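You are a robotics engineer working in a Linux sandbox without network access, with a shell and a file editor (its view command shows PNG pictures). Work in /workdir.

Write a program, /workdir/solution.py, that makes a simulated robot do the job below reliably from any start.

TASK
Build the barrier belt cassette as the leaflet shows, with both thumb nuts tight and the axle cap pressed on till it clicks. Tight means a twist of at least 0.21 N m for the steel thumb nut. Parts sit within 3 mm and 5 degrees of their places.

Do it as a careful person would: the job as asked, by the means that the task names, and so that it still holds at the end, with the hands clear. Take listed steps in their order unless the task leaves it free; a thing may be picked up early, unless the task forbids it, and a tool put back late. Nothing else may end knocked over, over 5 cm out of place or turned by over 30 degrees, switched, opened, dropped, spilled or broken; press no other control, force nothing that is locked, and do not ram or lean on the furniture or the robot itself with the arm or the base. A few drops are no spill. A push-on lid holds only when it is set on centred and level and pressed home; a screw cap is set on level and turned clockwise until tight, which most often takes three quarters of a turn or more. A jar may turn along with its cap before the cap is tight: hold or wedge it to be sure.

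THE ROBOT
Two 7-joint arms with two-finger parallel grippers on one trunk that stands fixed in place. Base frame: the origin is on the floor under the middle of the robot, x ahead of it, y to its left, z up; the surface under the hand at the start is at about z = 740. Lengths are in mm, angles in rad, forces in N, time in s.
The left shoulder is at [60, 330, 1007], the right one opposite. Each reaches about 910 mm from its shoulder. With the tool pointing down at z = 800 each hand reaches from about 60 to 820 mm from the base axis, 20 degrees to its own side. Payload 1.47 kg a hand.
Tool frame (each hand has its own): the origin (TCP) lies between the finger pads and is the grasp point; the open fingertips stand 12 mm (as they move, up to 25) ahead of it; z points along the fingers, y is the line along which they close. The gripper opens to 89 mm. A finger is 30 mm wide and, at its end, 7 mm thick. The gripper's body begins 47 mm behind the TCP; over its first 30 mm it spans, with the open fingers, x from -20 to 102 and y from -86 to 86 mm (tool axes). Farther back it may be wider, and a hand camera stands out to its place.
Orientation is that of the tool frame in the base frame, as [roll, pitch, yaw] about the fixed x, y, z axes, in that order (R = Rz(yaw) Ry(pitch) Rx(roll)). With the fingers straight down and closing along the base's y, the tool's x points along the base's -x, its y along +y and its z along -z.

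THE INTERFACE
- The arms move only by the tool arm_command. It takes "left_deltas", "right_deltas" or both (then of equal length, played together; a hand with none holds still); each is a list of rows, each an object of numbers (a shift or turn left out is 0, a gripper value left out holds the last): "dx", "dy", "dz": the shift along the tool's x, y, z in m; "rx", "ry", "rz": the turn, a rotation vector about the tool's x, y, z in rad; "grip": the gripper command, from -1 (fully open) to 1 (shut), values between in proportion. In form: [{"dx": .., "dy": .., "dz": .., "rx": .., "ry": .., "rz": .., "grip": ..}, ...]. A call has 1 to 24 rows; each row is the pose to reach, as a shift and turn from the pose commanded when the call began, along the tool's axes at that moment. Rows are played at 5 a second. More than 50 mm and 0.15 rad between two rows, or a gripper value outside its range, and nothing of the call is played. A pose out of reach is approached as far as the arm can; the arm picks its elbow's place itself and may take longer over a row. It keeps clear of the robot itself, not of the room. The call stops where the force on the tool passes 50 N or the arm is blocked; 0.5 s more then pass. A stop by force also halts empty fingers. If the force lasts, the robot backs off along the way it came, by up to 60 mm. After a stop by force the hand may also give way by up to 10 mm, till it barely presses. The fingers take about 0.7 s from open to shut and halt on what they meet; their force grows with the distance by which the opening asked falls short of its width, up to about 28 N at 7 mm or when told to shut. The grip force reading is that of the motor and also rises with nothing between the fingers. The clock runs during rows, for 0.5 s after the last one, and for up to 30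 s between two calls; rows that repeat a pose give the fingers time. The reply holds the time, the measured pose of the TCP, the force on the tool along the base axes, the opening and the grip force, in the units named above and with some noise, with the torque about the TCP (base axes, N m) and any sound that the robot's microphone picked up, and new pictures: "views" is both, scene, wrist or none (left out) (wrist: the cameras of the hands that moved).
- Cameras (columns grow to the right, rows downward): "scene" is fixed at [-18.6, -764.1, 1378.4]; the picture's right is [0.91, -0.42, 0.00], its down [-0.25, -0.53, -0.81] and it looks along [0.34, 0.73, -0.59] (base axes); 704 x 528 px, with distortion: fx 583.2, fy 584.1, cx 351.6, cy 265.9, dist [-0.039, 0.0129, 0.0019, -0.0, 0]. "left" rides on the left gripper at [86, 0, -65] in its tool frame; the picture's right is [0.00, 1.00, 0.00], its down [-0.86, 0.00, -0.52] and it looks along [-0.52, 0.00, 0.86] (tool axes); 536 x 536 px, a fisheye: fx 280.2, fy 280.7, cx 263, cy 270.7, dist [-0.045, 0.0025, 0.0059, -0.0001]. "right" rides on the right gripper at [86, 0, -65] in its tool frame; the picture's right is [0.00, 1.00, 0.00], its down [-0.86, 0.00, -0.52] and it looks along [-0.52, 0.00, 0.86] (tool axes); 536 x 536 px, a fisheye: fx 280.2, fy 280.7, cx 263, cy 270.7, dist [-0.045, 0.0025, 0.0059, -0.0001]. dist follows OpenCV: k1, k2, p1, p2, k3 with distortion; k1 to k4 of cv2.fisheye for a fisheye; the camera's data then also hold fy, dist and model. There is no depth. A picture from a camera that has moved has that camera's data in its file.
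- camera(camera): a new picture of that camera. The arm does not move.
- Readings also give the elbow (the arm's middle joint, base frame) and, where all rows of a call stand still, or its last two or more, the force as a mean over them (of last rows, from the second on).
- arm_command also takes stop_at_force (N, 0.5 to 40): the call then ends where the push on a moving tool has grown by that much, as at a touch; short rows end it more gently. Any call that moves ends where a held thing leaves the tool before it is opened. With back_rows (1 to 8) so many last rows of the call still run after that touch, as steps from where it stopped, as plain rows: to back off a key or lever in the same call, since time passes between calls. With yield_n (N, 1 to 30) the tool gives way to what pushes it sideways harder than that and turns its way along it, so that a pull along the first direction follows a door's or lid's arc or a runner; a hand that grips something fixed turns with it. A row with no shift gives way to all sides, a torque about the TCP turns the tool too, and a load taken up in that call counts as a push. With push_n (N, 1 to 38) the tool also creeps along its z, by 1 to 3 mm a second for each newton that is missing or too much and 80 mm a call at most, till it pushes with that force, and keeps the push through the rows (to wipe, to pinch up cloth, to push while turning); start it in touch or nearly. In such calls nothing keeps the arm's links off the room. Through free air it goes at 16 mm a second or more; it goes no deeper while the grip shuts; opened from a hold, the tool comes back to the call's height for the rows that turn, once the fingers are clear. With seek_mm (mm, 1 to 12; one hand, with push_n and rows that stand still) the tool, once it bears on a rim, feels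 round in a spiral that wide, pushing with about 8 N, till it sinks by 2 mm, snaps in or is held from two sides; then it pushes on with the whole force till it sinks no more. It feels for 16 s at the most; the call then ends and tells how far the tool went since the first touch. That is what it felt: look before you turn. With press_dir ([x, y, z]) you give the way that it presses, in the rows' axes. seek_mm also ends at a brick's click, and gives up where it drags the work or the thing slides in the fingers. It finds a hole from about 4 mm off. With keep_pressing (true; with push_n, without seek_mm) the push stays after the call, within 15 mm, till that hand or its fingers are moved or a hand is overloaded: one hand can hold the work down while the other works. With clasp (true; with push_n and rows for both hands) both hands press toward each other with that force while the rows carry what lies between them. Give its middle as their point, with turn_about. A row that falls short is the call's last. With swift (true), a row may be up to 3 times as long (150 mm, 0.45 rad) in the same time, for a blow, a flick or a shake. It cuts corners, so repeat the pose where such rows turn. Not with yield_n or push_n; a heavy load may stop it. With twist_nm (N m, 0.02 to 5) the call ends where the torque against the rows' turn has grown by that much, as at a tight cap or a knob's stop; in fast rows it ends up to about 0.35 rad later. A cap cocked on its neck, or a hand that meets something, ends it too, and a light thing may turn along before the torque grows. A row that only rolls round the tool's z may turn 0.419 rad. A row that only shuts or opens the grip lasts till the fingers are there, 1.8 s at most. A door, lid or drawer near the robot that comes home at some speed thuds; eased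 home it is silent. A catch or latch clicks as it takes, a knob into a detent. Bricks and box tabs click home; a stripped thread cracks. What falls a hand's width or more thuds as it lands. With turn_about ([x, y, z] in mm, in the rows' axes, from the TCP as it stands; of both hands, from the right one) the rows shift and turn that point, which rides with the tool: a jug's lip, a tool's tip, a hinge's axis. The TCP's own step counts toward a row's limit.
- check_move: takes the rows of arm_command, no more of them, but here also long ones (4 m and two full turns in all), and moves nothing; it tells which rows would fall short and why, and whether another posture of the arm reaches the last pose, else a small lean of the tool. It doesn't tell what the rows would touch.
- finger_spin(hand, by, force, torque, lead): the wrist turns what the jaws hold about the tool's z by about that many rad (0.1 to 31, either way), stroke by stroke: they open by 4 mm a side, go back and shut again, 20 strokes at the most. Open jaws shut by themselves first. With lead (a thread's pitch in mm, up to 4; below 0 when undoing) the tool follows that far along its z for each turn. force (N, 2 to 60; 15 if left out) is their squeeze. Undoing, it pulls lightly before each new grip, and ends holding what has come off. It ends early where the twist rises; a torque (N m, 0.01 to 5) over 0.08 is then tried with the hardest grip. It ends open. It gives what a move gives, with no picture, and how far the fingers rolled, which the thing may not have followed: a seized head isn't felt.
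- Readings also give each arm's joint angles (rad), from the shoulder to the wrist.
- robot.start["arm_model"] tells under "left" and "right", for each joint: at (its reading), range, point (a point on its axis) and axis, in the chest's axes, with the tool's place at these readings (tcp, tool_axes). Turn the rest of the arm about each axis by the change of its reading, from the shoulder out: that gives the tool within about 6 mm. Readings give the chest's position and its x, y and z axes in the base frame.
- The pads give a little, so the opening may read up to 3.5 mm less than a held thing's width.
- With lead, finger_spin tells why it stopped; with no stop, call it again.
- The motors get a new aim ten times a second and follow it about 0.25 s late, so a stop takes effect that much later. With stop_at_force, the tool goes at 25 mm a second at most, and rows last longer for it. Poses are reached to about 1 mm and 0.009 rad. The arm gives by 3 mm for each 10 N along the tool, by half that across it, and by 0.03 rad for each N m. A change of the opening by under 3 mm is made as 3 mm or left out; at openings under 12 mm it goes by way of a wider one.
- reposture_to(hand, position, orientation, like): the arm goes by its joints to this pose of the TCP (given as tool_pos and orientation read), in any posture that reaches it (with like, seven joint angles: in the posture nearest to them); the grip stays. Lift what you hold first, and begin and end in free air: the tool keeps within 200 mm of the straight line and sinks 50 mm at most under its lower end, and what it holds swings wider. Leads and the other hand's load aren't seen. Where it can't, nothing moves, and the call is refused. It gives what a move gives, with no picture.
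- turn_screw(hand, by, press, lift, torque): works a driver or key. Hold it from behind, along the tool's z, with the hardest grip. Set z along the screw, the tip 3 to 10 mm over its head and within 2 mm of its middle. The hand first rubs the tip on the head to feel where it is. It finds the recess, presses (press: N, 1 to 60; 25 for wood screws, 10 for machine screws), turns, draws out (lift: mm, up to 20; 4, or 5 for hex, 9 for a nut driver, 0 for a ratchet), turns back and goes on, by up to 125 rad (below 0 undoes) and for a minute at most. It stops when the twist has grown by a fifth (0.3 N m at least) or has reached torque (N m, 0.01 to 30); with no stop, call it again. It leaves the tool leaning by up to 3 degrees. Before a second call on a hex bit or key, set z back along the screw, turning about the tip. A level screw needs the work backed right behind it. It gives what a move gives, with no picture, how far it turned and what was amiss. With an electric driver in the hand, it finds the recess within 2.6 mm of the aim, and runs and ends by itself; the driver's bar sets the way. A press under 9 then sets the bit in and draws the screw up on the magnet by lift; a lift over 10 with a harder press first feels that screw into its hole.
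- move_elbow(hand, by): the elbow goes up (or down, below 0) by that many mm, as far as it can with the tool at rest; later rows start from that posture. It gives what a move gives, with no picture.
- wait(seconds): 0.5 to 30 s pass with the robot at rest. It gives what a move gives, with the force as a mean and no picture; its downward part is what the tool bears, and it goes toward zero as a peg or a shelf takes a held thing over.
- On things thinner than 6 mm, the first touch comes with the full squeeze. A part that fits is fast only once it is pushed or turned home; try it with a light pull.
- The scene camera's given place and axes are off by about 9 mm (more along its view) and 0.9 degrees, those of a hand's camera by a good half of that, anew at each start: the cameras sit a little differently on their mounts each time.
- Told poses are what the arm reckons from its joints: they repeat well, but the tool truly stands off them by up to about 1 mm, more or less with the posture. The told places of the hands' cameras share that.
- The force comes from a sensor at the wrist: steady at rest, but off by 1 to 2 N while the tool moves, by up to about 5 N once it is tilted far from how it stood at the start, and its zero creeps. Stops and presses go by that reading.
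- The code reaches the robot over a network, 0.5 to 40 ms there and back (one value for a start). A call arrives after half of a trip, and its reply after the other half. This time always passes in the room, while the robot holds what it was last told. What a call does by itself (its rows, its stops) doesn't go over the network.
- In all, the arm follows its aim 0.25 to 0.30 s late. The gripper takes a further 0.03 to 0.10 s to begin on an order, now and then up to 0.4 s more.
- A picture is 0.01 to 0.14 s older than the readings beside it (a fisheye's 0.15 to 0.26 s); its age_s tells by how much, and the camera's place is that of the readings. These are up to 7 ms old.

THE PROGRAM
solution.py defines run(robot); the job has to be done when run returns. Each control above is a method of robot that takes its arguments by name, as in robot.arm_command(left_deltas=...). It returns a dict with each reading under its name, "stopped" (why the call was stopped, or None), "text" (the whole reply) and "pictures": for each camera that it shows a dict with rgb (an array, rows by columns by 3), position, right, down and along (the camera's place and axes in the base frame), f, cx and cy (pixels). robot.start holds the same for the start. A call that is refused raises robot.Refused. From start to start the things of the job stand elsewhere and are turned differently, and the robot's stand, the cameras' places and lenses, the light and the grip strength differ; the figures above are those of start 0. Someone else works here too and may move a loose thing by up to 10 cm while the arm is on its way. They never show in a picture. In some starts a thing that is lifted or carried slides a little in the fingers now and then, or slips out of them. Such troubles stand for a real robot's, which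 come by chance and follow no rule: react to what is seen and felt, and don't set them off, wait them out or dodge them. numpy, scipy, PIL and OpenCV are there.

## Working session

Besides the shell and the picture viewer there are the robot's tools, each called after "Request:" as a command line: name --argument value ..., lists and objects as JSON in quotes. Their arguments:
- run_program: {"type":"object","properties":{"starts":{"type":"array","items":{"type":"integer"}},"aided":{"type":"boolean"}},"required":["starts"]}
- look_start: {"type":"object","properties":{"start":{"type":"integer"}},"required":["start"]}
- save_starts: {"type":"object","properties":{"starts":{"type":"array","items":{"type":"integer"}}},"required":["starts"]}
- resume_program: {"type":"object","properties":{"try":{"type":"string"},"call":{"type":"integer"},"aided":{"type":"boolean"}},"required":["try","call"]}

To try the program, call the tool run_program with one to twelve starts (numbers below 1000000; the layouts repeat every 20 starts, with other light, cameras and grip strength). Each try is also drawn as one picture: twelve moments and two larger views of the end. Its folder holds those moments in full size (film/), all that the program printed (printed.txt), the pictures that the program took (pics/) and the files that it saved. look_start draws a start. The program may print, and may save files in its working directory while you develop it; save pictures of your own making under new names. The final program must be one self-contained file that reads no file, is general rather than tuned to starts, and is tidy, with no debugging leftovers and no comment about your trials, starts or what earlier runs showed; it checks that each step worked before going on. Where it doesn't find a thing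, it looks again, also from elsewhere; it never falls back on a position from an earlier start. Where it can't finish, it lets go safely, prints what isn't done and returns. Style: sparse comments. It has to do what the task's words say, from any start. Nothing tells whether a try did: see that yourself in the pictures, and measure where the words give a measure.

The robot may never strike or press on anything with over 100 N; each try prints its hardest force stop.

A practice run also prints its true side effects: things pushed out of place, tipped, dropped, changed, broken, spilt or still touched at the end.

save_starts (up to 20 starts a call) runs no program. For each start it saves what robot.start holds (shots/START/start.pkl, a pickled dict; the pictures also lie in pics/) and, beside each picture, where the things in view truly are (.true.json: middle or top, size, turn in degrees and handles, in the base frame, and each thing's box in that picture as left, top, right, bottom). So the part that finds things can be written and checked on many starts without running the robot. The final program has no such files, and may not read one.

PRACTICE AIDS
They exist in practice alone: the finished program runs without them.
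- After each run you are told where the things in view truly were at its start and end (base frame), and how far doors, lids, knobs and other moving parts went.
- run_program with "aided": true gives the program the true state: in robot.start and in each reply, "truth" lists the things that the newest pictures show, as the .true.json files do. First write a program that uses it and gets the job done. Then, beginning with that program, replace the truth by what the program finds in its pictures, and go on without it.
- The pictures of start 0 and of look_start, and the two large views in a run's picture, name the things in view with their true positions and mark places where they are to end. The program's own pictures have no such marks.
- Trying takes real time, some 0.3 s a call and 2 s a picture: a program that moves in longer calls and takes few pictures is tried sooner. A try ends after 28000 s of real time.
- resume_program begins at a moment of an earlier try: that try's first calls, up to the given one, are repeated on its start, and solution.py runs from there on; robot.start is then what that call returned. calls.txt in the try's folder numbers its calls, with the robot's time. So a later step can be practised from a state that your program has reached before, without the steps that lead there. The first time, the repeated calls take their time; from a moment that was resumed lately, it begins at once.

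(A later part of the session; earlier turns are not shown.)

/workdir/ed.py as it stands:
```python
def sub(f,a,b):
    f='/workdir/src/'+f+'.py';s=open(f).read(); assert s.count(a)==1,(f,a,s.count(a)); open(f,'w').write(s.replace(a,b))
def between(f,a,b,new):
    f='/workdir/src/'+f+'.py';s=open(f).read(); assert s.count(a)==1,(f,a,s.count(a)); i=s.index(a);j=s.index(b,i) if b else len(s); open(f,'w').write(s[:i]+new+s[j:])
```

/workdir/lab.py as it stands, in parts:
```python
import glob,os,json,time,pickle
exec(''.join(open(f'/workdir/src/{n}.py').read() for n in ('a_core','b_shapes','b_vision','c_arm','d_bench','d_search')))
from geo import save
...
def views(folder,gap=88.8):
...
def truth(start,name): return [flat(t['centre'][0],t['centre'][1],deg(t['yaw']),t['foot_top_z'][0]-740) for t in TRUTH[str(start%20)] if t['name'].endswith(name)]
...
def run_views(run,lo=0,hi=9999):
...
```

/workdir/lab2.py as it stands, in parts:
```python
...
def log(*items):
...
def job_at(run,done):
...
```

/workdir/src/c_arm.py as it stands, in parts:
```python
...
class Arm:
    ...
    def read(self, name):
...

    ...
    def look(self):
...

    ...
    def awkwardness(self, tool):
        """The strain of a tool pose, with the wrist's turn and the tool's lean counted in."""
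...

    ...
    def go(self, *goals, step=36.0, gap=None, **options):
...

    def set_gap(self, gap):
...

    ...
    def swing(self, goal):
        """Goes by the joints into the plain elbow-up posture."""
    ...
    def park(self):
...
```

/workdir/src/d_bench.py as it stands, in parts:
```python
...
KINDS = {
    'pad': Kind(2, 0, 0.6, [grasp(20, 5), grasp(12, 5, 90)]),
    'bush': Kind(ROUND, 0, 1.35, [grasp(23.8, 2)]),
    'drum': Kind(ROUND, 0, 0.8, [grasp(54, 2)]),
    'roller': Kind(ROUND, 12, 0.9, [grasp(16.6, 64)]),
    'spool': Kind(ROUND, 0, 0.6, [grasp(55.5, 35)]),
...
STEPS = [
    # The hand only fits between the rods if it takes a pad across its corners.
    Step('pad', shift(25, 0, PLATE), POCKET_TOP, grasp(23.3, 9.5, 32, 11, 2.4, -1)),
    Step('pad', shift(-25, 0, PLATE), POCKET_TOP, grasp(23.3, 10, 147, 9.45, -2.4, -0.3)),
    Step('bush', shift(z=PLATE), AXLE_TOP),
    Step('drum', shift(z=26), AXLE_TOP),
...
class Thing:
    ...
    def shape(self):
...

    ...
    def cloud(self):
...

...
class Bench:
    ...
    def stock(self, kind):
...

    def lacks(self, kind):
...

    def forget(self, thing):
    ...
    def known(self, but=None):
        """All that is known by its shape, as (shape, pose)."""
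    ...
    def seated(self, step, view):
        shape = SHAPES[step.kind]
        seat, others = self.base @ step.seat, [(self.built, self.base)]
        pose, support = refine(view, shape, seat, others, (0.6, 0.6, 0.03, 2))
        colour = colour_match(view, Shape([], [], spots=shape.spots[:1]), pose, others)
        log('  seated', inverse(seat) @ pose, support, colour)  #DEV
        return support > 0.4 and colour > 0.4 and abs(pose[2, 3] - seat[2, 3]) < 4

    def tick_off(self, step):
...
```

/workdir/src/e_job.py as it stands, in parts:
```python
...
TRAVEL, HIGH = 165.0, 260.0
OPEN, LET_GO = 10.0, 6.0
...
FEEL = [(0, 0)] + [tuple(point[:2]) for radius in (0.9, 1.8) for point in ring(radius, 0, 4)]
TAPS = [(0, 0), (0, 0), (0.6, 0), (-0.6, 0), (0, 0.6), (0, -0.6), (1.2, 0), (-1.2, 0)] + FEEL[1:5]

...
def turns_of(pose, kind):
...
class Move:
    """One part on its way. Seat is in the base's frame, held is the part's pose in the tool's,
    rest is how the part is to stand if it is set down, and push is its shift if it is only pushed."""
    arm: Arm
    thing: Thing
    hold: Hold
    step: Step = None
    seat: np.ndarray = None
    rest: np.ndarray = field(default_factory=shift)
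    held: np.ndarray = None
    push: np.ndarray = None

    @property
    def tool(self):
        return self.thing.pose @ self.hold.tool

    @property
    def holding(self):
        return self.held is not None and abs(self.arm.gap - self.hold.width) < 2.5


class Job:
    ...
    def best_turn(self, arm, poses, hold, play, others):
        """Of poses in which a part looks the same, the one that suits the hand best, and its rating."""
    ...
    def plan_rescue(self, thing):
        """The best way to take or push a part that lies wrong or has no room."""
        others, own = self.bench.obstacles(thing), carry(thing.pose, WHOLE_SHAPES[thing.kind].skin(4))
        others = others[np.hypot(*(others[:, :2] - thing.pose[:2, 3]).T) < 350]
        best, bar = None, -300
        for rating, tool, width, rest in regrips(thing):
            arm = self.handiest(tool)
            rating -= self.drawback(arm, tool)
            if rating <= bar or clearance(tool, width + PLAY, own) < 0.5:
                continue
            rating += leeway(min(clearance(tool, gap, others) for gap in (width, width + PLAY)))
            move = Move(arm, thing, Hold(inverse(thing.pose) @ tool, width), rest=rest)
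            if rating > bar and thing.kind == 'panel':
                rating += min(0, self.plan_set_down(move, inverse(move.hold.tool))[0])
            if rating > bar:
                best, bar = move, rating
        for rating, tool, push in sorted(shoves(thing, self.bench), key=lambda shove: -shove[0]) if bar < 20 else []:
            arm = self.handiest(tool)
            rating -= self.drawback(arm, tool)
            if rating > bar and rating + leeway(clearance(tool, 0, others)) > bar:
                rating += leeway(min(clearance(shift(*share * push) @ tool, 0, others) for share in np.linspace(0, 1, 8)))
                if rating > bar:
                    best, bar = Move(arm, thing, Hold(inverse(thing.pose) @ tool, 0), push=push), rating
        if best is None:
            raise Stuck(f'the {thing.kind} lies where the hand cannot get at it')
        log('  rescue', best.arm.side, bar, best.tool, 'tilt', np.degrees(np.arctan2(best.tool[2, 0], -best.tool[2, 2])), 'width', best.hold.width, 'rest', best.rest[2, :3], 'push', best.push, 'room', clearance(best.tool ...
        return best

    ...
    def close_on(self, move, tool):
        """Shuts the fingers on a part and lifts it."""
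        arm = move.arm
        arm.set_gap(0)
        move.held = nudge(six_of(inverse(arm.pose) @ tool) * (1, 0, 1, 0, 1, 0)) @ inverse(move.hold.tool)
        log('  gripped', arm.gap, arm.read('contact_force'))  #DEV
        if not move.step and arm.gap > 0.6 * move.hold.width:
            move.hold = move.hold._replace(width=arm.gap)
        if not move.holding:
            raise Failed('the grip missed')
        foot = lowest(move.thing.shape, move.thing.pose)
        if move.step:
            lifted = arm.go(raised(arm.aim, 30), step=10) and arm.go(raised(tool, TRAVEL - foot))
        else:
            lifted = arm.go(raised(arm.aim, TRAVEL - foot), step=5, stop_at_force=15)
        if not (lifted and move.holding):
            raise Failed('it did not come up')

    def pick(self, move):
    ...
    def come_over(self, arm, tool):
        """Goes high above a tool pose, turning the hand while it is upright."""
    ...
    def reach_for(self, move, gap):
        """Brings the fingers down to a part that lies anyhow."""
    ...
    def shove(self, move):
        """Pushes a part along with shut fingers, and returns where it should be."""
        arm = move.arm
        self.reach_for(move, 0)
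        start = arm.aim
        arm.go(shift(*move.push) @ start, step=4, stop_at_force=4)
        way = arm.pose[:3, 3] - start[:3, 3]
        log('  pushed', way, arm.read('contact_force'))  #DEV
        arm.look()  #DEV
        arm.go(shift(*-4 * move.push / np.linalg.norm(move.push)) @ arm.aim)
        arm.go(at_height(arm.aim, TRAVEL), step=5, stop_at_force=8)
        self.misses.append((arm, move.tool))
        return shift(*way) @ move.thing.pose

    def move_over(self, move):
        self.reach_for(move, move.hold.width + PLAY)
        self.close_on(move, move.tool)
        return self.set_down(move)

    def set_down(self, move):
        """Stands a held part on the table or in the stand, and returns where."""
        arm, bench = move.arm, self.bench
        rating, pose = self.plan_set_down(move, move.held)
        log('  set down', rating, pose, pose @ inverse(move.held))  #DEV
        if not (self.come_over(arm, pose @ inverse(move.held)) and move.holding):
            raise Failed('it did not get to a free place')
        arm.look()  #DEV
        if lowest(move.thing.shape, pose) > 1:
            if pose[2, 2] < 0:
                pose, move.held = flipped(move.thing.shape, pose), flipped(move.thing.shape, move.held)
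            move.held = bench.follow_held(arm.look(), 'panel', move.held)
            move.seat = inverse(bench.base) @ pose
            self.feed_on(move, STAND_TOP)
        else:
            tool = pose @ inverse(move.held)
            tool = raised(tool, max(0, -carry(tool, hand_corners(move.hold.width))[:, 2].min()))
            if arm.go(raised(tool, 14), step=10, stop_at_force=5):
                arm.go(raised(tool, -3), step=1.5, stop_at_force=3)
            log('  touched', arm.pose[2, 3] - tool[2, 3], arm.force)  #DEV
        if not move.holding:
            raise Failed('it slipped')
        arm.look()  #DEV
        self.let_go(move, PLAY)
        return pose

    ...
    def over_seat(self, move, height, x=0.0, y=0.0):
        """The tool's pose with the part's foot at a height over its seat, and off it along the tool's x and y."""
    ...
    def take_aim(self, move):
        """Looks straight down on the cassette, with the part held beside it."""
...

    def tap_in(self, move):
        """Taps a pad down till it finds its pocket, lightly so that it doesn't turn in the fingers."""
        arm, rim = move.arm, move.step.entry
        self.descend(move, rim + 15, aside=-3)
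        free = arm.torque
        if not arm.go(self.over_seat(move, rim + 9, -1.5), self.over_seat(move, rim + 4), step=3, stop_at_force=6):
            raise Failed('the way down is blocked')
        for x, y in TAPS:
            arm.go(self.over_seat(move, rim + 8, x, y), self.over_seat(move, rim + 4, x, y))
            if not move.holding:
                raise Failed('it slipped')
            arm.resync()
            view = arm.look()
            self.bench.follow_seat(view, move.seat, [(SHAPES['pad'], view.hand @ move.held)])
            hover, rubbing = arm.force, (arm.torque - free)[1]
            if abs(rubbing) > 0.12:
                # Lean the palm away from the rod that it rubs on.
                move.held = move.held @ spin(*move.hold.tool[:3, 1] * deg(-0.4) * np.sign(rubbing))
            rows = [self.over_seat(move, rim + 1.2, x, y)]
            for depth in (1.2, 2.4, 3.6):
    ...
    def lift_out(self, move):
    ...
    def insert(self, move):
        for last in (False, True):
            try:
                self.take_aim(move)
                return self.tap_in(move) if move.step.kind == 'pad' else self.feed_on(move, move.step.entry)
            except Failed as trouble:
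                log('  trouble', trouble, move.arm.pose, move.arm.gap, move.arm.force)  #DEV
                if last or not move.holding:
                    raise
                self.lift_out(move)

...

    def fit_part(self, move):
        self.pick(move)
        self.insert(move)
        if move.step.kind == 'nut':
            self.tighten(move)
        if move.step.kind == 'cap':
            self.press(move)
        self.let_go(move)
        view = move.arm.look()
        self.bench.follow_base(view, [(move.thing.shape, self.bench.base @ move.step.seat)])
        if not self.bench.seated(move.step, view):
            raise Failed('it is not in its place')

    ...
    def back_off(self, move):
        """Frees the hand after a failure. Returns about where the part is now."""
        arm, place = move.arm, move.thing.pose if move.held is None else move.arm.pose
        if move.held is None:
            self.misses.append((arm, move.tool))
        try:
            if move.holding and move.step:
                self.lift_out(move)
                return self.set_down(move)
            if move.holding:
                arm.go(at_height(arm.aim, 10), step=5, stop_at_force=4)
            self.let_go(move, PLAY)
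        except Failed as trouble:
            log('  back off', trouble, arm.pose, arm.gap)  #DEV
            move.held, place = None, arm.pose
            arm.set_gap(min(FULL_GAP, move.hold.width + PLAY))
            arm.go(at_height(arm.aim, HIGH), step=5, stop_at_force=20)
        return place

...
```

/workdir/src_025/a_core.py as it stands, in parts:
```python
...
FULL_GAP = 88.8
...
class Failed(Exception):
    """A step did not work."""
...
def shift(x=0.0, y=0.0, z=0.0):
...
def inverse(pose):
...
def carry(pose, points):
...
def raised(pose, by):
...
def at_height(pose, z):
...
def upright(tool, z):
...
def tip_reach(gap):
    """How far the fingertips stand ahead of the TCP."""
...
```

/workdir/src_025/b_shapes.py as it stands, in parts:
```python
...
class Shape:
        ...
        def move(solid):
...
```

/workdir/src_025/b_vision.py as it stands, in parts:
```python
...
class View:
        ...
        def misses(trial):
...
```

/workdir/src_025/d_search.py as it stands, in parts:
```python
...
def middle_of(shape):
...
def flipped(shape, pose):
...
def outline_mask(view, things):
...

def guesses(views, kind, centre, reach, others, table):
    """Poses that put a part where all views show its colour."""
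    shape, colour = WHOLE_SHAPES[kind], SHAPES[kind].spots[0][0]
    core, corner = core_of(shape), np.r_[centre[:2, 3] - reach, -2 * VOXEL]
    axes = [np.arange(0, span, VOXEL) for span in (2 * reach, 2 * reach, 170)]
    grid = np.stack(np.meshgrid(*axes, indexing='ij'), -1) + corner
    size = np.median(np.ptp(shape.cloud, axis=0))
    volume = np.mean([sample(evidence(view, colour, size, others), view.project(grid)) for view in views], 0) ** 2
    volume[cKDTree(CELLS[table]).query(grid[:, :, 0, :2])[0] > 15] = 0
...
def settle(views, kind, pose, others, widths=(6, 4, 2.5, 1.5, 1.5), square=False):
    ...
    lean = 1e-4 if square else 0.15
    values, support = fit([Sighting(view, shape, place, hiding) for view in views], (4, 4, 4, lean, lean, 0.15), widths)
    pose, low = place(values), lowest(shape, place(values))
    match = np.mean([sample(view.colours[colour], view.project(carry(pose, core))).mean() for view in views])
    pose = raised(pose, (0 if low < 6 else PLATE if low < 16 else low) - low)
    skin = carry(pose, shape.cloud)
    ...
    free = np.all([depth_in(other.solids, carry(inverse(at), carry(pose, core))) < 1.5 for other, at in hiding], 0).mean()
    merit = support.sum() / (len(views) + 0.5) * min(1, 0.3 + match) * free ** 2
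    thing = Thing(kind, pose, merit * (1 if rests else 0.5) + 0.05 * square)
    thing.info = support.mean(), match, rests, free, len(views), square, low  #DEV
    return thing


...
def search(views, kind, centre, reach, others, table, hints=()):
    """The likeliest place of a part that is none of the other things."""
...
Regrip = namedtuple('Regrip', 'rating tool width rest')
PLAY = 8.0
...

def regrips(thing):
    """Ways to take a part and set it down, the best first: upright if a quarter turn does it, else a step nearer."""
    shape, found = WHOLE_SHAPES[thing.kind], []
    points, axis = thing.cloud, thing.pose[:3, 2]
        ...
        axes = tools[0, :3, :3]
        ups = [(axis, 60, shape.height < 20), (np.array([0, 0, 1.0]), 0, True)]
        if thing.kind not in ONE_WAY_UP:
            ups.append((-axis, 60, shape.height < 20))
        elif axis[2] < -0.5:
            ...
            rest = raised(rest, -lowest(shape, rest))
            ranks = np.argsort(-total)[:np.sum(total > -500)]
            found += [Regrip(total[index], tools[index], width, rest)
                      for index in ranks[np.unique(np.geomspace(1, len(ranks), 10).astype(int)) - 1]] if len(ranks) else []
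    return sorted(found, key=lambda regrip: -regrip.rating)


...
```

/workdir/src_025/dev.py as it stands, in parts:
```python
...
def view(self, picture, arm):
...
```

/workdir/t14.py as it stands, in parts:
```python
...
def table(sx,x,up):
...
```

View /workdir/v/c1.png

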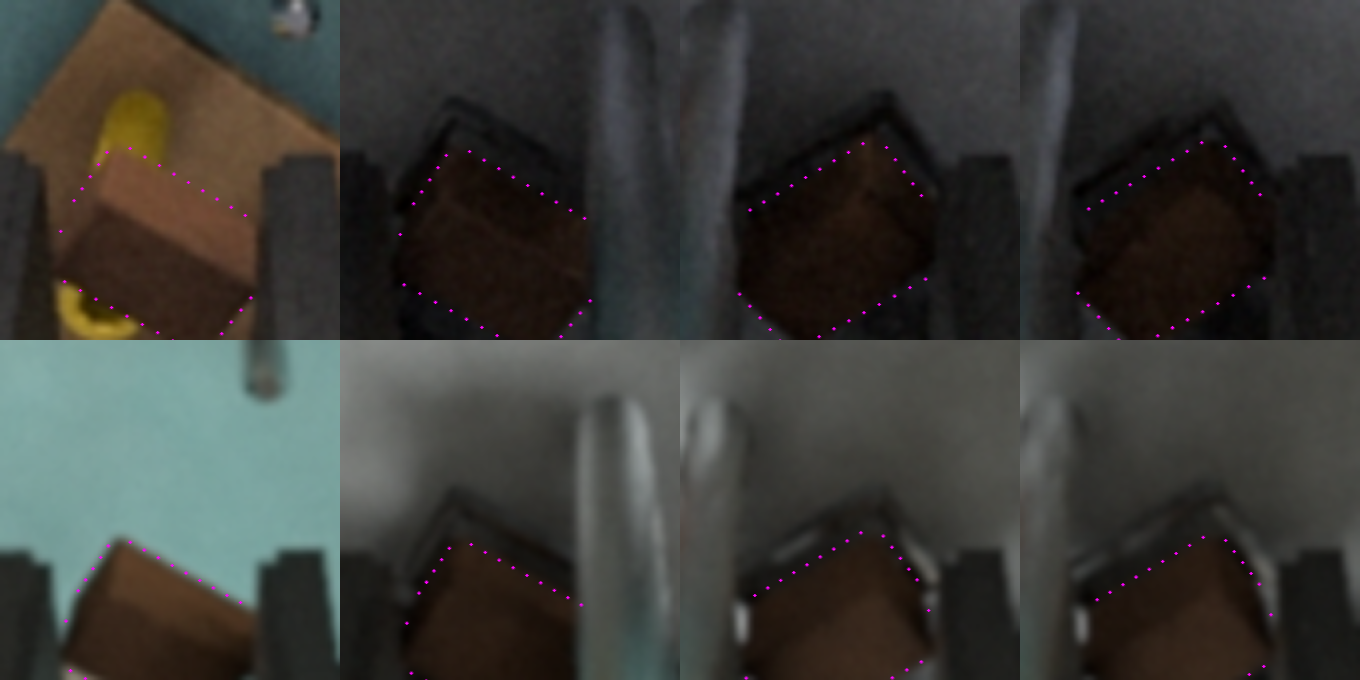

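```bash
cd /workdir && python3 - <<'E'
import glob,re,collections,numpy as np
D=collections.defaultdict(list)
for r in sorted(glob.glob('/workdir/runs/02[1-5]*')):
    L=open(r+'/log.txt').read().split('\n');kind=None
    for i,l in enumerate(L):
        m=re.match(r'\[\d+\] (\d+) (\w+) ',l)
        if m: kind=m.group(2)
        if 'seated' in l and 'seated' not in L[i-1] and 'seated' not in L[i+1] and 'found' not in L[i+1]: D[kind].append([float(x) for x in l.split()[-2:]])
for k,v in D.items():
    v=np.array(v);print(k,len(v),np.sort(v[:,0])[:5],np.sort(v[:,1])[:5])
E
cat > p.py <<'E'
from ed import *
sub('e_job','''TAPS = [(0, 0), (0, 0), (0.6, 0), (-0.6, 0), (0, 0.6), (0, -0.6), (1.2, 0), (-1.2, 0)] + FEEL[1:5]''',
'''TAPS = [[(0, 0), (0, 0), (0.6, 0), (-0.6, 0)], [(0, 0), (0, 0.6), (0, -0.6), (1.2, 0), (-1.2, 0)], FEEL[:5]]
MEETING = shift(420, 0, HIGH - 40)''')
sub('e_job','''    def tap_in(self, move):''','''    def tap_in(self, move, taps):''')
sub('e_job','''        arm, rim = move.arm, move.step.entry
''','''        arm, rim, gap = move.arm, move.step.entry, move.arm.gap
''')
sub('e_job','''        for x, y in TAPS:
            arm.go(self.over_seat(move, rim + 8, x, y), self.over_seat(move, rim + 4, x, y))
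            if not move.holding:
                raise Failed('it slipped')
''','''        for x, y in taps:
            arm.go(self.over_seat(move, rim + 8, x, y), self.over_seat(move, rim + 4, x, y))
            if arm.gap < gap - 0.15:
                raise Failed('it has moved in the fingers')
''')
sub('e_job','''        for last in (False, True):
            try:
                self.take_aim(move)
                return self.tap_in(move) if''','''        for taps in TAPS:
            try:
                self.take_aim(move)
                return self.tap_in(move, taps) if''')
sub('e_job','if last or not move.holding:','if taps is TAPS[-1] or not move.holding:')
sub('e_job','''            self.misses.append((arm, move.tool))
        try:''','''            self.misses.append((arm, move.tool))
        elif move.thing.kind == 'pad' and arm.gap > 10:
            move.hold = move.hold._replace(width=arm.gap)
        try:''')
sub('d_bench','return support > 0.4 and colour > 0.4 and abs','return support > 0.4 and colour > (0.88 if step.kind == \'pad\' else 0.4) and abs')

# hand-over
between('e_job','''    def move_over(self, move):''','''    def set_down(''','''    def hand_over(self, move):
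        """Turns a panel that is held by its edges upright, and passes it to the other hand for the usual hold."""
        giver, taker = sorted(self.arms, key=lambda arm: arm is not move.arm)
        hold, edge = KINDS['panel'].holds[0], move.held
        if edge[0, 2] > 0:
            edge = flipped(move.thing.shape, edge)
        poses = turns_of(MEETING, 'panel')
        pose = min(poses, key=lambda pose: giver.sign * (pose @ inverse(edge))[1, 2])
        if not (self.come_over(giver, pose @ inverse(edge)) and giver.go(pose @ inverse(edge)) and move.holding):
            raise Failed('it did not get to the other hand')
        pose = min(turns_of(giver.pose @ edge, 'panel'), key=lambda pose: taker.awkwardness(pose @ hold.tool))
        above = raised(pose @ hold.tool, 60)
        taken = taker.swing(shift(y=100 * taker.sign) @ above) and taker.go(above, gap=24)
        taker.look()  #DEV
        if taken and taker.go(pose @ hold.tool, step=5, stop_at_force=5):
            taker.set_gap(0)
        log('  handed', giver.pose, giver.gap, taker.pose, taker.gap, taker.force, giver.read('joint angles'))  #DEV
        if abs(taker.gap - hold.width) > 2.5:
            taker.set_gap(24)
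            taker.go(above, shift(y=100 * taker.sign) @ above)
            taker.park()
            raise Failed('the other hand did not take it')
        giver.set_gap(FULL_GAP)
        away = shift(y=70 * giver.sign) @ giver.aim
        giver.go(away, shift(y=120 * giver.sign) @ upright(away, HIGH))
        giver.park()
        move.arm, move.hold, move.held, move.step = taker, hold, inverse(hold.tool), self.bench.todo[0]
        seat = self.best_turn(taker, turns_of(self.bench.base @ move.step.seat, 'panel'), hold, LET_GO, [])[1]
        self.busy, move.seat = taker, inverse(self.bench.base) @ seat
        if not taker.go(at_height(taker.aim, TRAVEL + hold.tool[2, 3])):
            raise Failed('it did not come down')

    def take_up(self, move):
        self.reach_for(move, move.hold.width + PLAY)
        if np.ptp(move.thing.cloud[:, 2]) < 6 and not move.arm.go(raised(move.tool, -5), step=1.2, stop_at_force=3):
            # The fingertips move ahead as they shut, and are to end just on the table.
            move.arm.go(raised(move.arm.aim, 2))
        self.close_on(move, move.tool)
        if move.rest is None:
            self.hand_over(move)

''')
sub('e_job','''    rest is how the part is to stand if it is set down, and push is its shift if it is only pushed."""''','''    rest is how it is to be set down (None to hand it over), and push is its shift if it is only pushed."""''')
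sub('e_job','''            if rating > bar and thing.kind == 'panel':''','''            if rating > bar and thing.kind == 'panel' and rest is not None:''')
sub('e_job',"""'rest', best.rest[2, :3],""","""'rest', best.rest if best.rest is None else best.rest[2, :3],""")
sub('e_job','''    def fit_part(self, move):
        self.pick(move)
''','''    def fit_part(self, move):
''')
between('e_job','''                if move.step:
                    self.fit_part(move)''','''            except Failed as trouble:
                log('  TROUBLE''','''                if move.push is not None:
                    place = self.shove(move)
                    continue
                (self.pick if move.step else self.take_up)(move)
                if move.step:
                    self.fit_part(move)
                    return bench.tick_off(move.step)
                place = self.set_down(move)
''')
sub('e_job','''            if move.holding and move.step:
                self.lift_out(move)
                return self.set_down(move)
            if move.holding:
''','''            if move.holding and move.step:
                self.lift_out(move)
                move.rest = shift()
                return self.set_down(move)
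            if move.holding and move.rest is None and arm.pose[2, 3] > TRAVEL:
                move.rest = shift(*-move.thing.pose[:2, 3]) @ move.thing.pose
                return self.set_down(move)
            if move.holding:
''')
sub('d_search','''        ups = [(axis, 60, shape.height < 20), (np.array([0, 0, 1.0]), 0, True)]
''','''        if thing.kind == 'panel' and width > 50 and abs(axis @ axes[:, 2]) < 0.3:
            off = np.abs((tools[:, :3, 3] + tip_reach(width) * axes[:, 2] - points.mean(0)) @ axis)
            total = rating + 80 - off / 2
            found += [Regrip(total[index], tools[index], width, None) for index in choice(total)]
        ups = [(axis, 60, shape.height < 20), (np.array([0, 0, 1.0]), 0, True)]
''')
between('d_search','''            ranks = np.argsort(-total)''','''    return sorted(found''','''            found += [Regrip(total[index], tools[index], width, rest) for index in choice(total)]
''')
sub('d_search','''def regrips(thing):
    """Ways to take a part and set it down, the best first: upright if a quarter turn does it, else a step nearer."""''','''def choice(ratings):
    """The places of the best rating and of a few lesser ones."""
    ranks = np.argsort(-ratings)[:np.sum(ratings > -500)]
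    return ranks[np.unique(np.geomspace(1, len(ranks), 10).astype(int)) - 1] if len(ranks) else []


def regrips(thing):
    """Ways to take a part, the best first: to hand it over, to set it upright, or to get a step nearer to that."""''')
# standing out
sub('d_search','''def guesses(''','''def stands_out(view, shape, pose, colour):
    """The share of the pixels round a part that lack its colour."""
    mask = np.uint8(outline_mask(view, [(shape.solids, pose)]))
    return 1 - np.mean(view.colours[colour][cv2.dilate(mask, np.ones((11, 11))) > mask])


def guesses(''')
sub('d_search','''    merit = support.sum() / (len(views) + 0.5) * min(1, 0.3 + match) * free ** 2
''','''    alone = np.mean([stands_out(view, shape, pose, colour) for view in views])
    merit = support.sum() / (len(views) + 0.5) * min(1, 0.3 + match) * free ** 2 * (0.65 + 0.5 * alone)
''')
sub('d_search','''len(views), square, low  #DEV''','''len(views), square, low, alone  #DEV''')
E
python3 p.py && cat > t42.py <<'E'
from lab2 import *
import lab,re,sys
lab.log=lambda *a:0
NAME={'pad':'pad','bush':'bush','drum':'drum','roller':'roller','spool':'spool','pillar':'pillar','panel':'panel','lid':'lid','nut':'nut','cap':'cap'}
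for r in sys.argv[1:]:
    T=dict(eval(l) for l in open(f'runs/{r}/truth.txt'));ev=[];done=0;seen=[]
    for l in open(f'runs/{r}/log.txt'):
        m=re.match(r'\[\d+\] (\d+) (\w+) ',l)
        if m: done=int(m.group(1))
        m=re.match(r'\[(\d+)\]   found (\w+) \[(.*?)\] up \[(.*?)\] (\S+) (.*)',l)
        if m and m.group(6)!='0':
            p=np.array(m.group(3).split(),float)
            if float(m.group(5))>0.38 and sum(np.linalg.norm(p-q)<15 for q in seen)<1: ev.append((int(m.group(1)),m.group(2),p,float(m.group(5)),done));seen.append(p)
    meta=[eval(l)[0] for l in open(f'runs/{r}/views.txt')]
    for c,kind,p,merit,done in ev[:14]:
        cs=[k for k in meta if k<=c][-4:];V=list(run_views(r,cs[0],c).values())
        while STEPS[done].kind!=kind: done+=1
        job=job_at(r,done);b=job.bench
        tr=[np.array(t['centre'])-(0,0,740) for k in cs for t in T.get(k,[]) if t['name'].endswith(kind)]
        st=b.stock(kind)
        if st and not b.lacks(kind): b.forget(max(st,key=lambda t:min([np.hypot(*(t.pose[:2,3]-q[:2])) for q in tr],default=0)))
        t=search(V,kind,shift(*p[:2]),60,b.known(),b.table);q=carry(t.pose,middle_of(t.shape))
        d=min([np.linalg.norm(q-x) for x in tr],default=-1)
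        print(r[9:],c,kind,q.round(),'old %.2f new %.2f'%(merit,t.merit),'TRUE' if 0<=d<6 else 'false' if d>0 else '?', np.round(getattr(t,'info',[0]*8),2)[[0,7]],flush=True)
E
(python3 t42.py 025_start{1,12,13,18,6} > /tmp/a.txt 2>&1 &  python3 t42.py 025_start{5,19,8,15,0} > /tmp/b.txt 2>&1; wait); cat /tmp/a.txt /tmp/b.txt | sort -k3,3 -s
```

```text
pad 51 [0.5  0.5  0.5  0.55 0.56] [0.98 0.99 0.99 0.99 0.99]
bush 49 [0.23 0.72 0.73 0.76 0.77] [1. 1. 1. 1. 1.]
drum 26 [0.64 0.79 0.79 0.81 0.81] [0.84 0.97 0.99 1.   1.  ]
roller 51 [0.85 0.86 0.86 0.88 0.88] [1. 1. 1. 1. 1.]
spool 24 [0.58 0.64 0.64 0.65 0.66] [0.92 0.96 0.96 0.97 0.99]
pillar 79 [0.44 0.45 0.54 0.55 0.57] [1. 1. 1. 1. 1.]
panel 41 [0.41 0.46 0.5  0.5  0.52] [1. 1. 1. 1. 1.]
lid 13 [0.   0.12 0.73 0.75 0.76] [0. 1. 1. 1. 1.]
nut 22 [0.92 0.92 0.92 0.94 0.97] [1. 1. 1. 1. 1.]
cap 7 [0.83 0.87 0.9  0.97 0.97] [0.82 1.   1.   1.   1.  ]
numpy/_core/fromnumeric.py:3860: RuntimeWarning: Mean of empty slice.
  return _methods._mean(a, axis=axis, dtype=dtype,
1 155 bush [ 577. -200.    7.] old 0.87 new 0.99 TRUE [0.92 1.  ]
1 468 bush [ 627. -228.   12.] old 0.47 new 0.44 false [0.49 0.52]
1 496 bush [ 626. -144.   13.] old 0.49 new 0.46 false [0.56 0.52]
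1 641 bush [630.  17.  12.] old 0.44 new 0.41 false [0.45 0.53]
1 731 bush [248.  15.  24.] old 0.39 new 0.39 false [0.42 0.96]
1 877 bush [ 623. -263.   14.] old 0.49 new 0.39 false [0.42 0.79]
1 1511 bush [500. 387.  24.] old 0.39 new 0.40 false [0.45 0.96]
1 2912 bush [546.   8.  24.] old 0.41 new 0.35 false [0.4  0.43]
1 3625 bush [172. 464.  12.] old 0.39 new 0.31 false [0.33 0.5 ]
1 3699 bush [ 634. -160.   12.] old 0.51 new 0.47 false [0.52 0.53]
1 4142 bush [ 635. -225.   12.] old 0.49 new 0.40 false [0.44 0.47]
1 4864 bush [201. 601.  13.] old 0.40 new 0.31 false [0.45 0.3 ]
18 307 bush [381.  36.   7.] old 0.82 new 0.95 TRUE [0.88 1.  ]
6 297 bush [537. -14.  12.] old 0.70 new 0.79 TRUE [0.73 1.  ]
6 335 bush [518. -20.   7.] old 0.82 new 0.93 TRUE [0.86 1.  ]
5 542 bush [ 681. -147.   13.] old 0.44 new 0.43 false [0.5  0.61]
5 600 bush [ 686. -288.   12.] old 0.43 new 0.33 false [0.33 0.61]
5 895 bush [686. 112.  12.] old 0.41 new 0.36 false [0.38 0.52]
5 1230 bush [ 686. -233.   13.] old 0.39 new 0.41 false [0.44 0.78]
5 1792 bush [ 696. -205.   13.] old 0.41 new 0.35 false [0.43 0.53]
19 291 bush [ 483. -230.   12.] old 0.78 new 0.89 TRUE [0.82 1.  ]
19 326 bush [ 481. -420.    7.] old 0.85 new 0.97 TRUE [0.9 1. ]
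19 566 bush [ 463. -150.    7.] old 0.85 new 0.97 TRUE [0.9 1. ]
0 187 bush [475. -73.   7.] old 0.81 new 0.93 TRUE [0.86 1.  ]
15 1086 cap [ 772. -246.    9.] old 0.84 new 0.96 ? [0.89 1.  ]
18 172 drum [365. -58.   7.] old 0.88 new 1.00 TRUE [0.93 1.  ]
numpy/_core/_methods.py:144: RuntimeWarning: invalid value encountered in divide
12 1019 lid [540. 368.  10.] old 0.88 new 1.01 ? [0.94 1.  ]
12 1118 nut [751. 100.  14.] old 0.43 new 0.37 ? [0.41 0.5 ]
12 1148 nut [745. 132.  16.] old 0.42 new 0.38 ? [0.48 0.48]
12 1178 nut [761. -74.  16.] old 0.42 new 0.39 ? [0.47 0.57]
12 1394 nut [ 708. -186.   14.] old 0.57 new 0.73 ? [0.67 1.  ]
12 1562 nut [ 584. -200.    8.] old 0.75 new 0.86 TRUE [0.79 1.  ]
12 1625 nut [ 460. -177.   14.] old 0.67 new 0.76 TRUE [0.69 1.  ]
12 1671 nut [519. 193.   8.] old 0.82 new 0.94 TRUE [0.87 0.99]
12 1869 nut [580. 240.  14.] old 0.69 new 0.77 ? [0.71 1.  ]
12 1906 nut [481. 400.   8.] old 0.83 new 0.95 TRUE [0.88 1.  ]
15 897 nut [500. 319.   8.] old 0.85 new 0.98 ? [0.91 1.  ]
15 945 nut [492. 411.   8.] old 0.81 new 0.93 ? [0.86 1.  ]
15 982 nut [488. 397.  14.] old 0.65 new 0.72 ? [0.66 1.  ]
13 86 pad [ 450. -100.   19.] old 0.85 new 0.86 TRUE [0.79 1.  ]
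13 199 pad [ 554. -332.    6.] old 0.61 new 0.52 false [0.58 0.6 ]
6 131 pad [543.   2.   6.] old 0.93 new 1.06 TRUE [0.99 1.  ]
6 168 pad [499. 340.   6.] old 0.93 new 1.06 TRUE [0.99 1.  ]
6 197 pad [512. 289.   6.] old 0.94 new 1.07 TRUE [1. 1.]
5 118 pad [ 461. -480.    7.] old 0.92 new 1.05 TRUE [0.98 1.  ]
19 187 pad [ 440. -520.    7.] old 0.92 new 1.05 TRUE [0.98 1.  ]
8 130 pad [602.  22.   6.] old 0.94 new 1.07 TRUE [1. 1.]
8 165 pad [359. -59.   7.] old 0.92 new 1.06 ? [0.99 1.  ]
0 94 pad [ 401. -440.    7.] old 0.94 new 1.07 TRUE [1. 1.]
6 769 panel [295. -91.  69.] old 0.41 new 0.32 false [0.47 0.35]
6 931 panel [ 184. -278.   36.] old 0.41 new 0.36 false [0.46 0.44]
6 1003 panel [185. 294.  36.] old 0.41 new 0.36 false [0.46 0.47]
19 1291 panel [ 361. -244.   23.] old 0.49 new 0.45 false [0.51 0.53]
19 1319 panel [ 229. -251.   37.] old 0.39 new 0.36 false [0.41 0.44]
19 1347 panel [362. -55.  16.] old 0.76 new 0.69 TRUE [0.85 0.51]
19 1382 panel [ 461. -478.    2.] old 0.94 new 1.03 TRUE [1.   0.91]
8 763 panel [ 557. -338.   64.] old 0.55 new 0.46 false [0.59 0.43]
8 819 panel [ 782. -403.   37.] old 0.42 new 0.38 false [0.38 0.62]
8 847 panel [ 556. -333.    2.] old 0.61 new 0.55 false [0.66 0.45]
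8 903 panel [450.  52.  45.] old 0.39 new 0.35 false [0.44 0.48]
8 933 panel [277. 429.  46.] old 0.44 new 0.36 false [0.45 0.49]
8 1073 panel [ 549. -247.   17.] old 0.84 new 0.89 TRUE [0.93 0.85]
8 1155 panel [ 806. -399.   46.] old 0.43 new 0.35 false [0.44 0.24]
8 1211 panel [ 558. -294.   14.] old 0.59 new 0.59 false [0.76 0.66]
8 1267 panel [ 273. -293.   37.] old 0.43 new 0.42 false [0.52 0.54]
8 1296 panel [272. 263.  36.] old 0.46 new 0.39 false [0.5  0.43]
8 1489 panel [ 546. -293.   14.] old 0.63 new 0.38 false [0.41 0.54]
15 509 panel [ 321. -167.    2.] old 0.89 new 0.93 TRUE [0.95 0.78]
15 616 panel [ 554. -334.   65.] old 0.76 new 0.71 TRUE [0.84 0.59]
15 688 panel [ 527. -221.   14.] old 0.82 new 0.74 TRUE [0.87 0.47]
15 743 panel [ 558. -429.   19.] old 0.83 new 0.84 TRUE [0.93 0.74]
0 591 panel [ 444. -204.   15.] old 0.73 new 0.68 TRUE [0.82 0.57]
0 640 panel [ 500. -120.    2.] old 0.94 new 1.07 TRUE [1. 1.]
0 773 panel [ 505. -105.    2.] old 0.94 new 1.07 TRUE [1. 1.]
0 899 panel [ 520. -100.    2.] old 0.94 new 1.07 TRUE [1.   0.99]
0 955 panel [539. -99.   2.] old 0.94 new 1.04 TRUE [1.   0.93]
0 983 panel [ 558. -117.    2.] old 0.90 new 1.00 TRUE [0.96 0.92]
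12 306 pillar [353.  80.   7.] old 0.55 new 0.64 TRUE [0.58 0.99]
12 396 pillar [758. -96.   7.] old 0.45 new 0.42 false [0.45 0.59]
12 426 pillar [747. 118.   7.] old 0.46 new 0.43 false [0.46 0.59]
12 574 pillar [ 765. -207.   11.] old 0.43 new 0.47 false [0.51 0.76]
18 496 pillar [451.  59.   7.] old 0.51 new 0.54 TRUE [0.48 0.99]
18 586 pillar [674. 216.   7.] old 0.47 new 0.45 false [0.48 0.59]
18 616 pillar [ 695. -111.   13.] old 0.46 new 0.44 false [0.49 0.75]
18 826 pillar [ 695. -111.   13.] old 0.41 new 0.44 false [0.48 0.76]
19 690 pillar [375. -93.   7.] old 0.55 new 0.59 TRUE [0.55 0.93]
19 826 pillar [ 501. -261.    7.] old 0.52 new 0.59 TRUE [0.52 1.  ]
19 982 pillar [639. -35.   7.] old 0.50 new 0.48 false [0.51 0.61]
19 1040 pillar [ 643. -364.    7.] old 0.43 new 0.43 false [0.42 0.77]
19 1115 pillar [224. 320.   7.] old 0.40 new 0.37 false [0.36 0.73]
8 504 pillar [540. 256.  14.] old 0.63 new 0.74 TRUE [0.72 1.  ]
  ret = ret.dtype.type(ret / rcount)
1 253 roller [271.  70.   8.] old 0.88 new 1.02 TRUE [0.95 1.  ]
5 246 roller [363. -89.   8.] old 0.83 new 0.94 TRUE [0.87 1.  ]
0 273 roller [394. 172.  11.] old 0.83 new 0.96 TRUE [0.94 1.  ]
19 474 spool [ 342. -121.   27.] old 0.63 new 0.72 TRUE [0.65 1.  ]
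```

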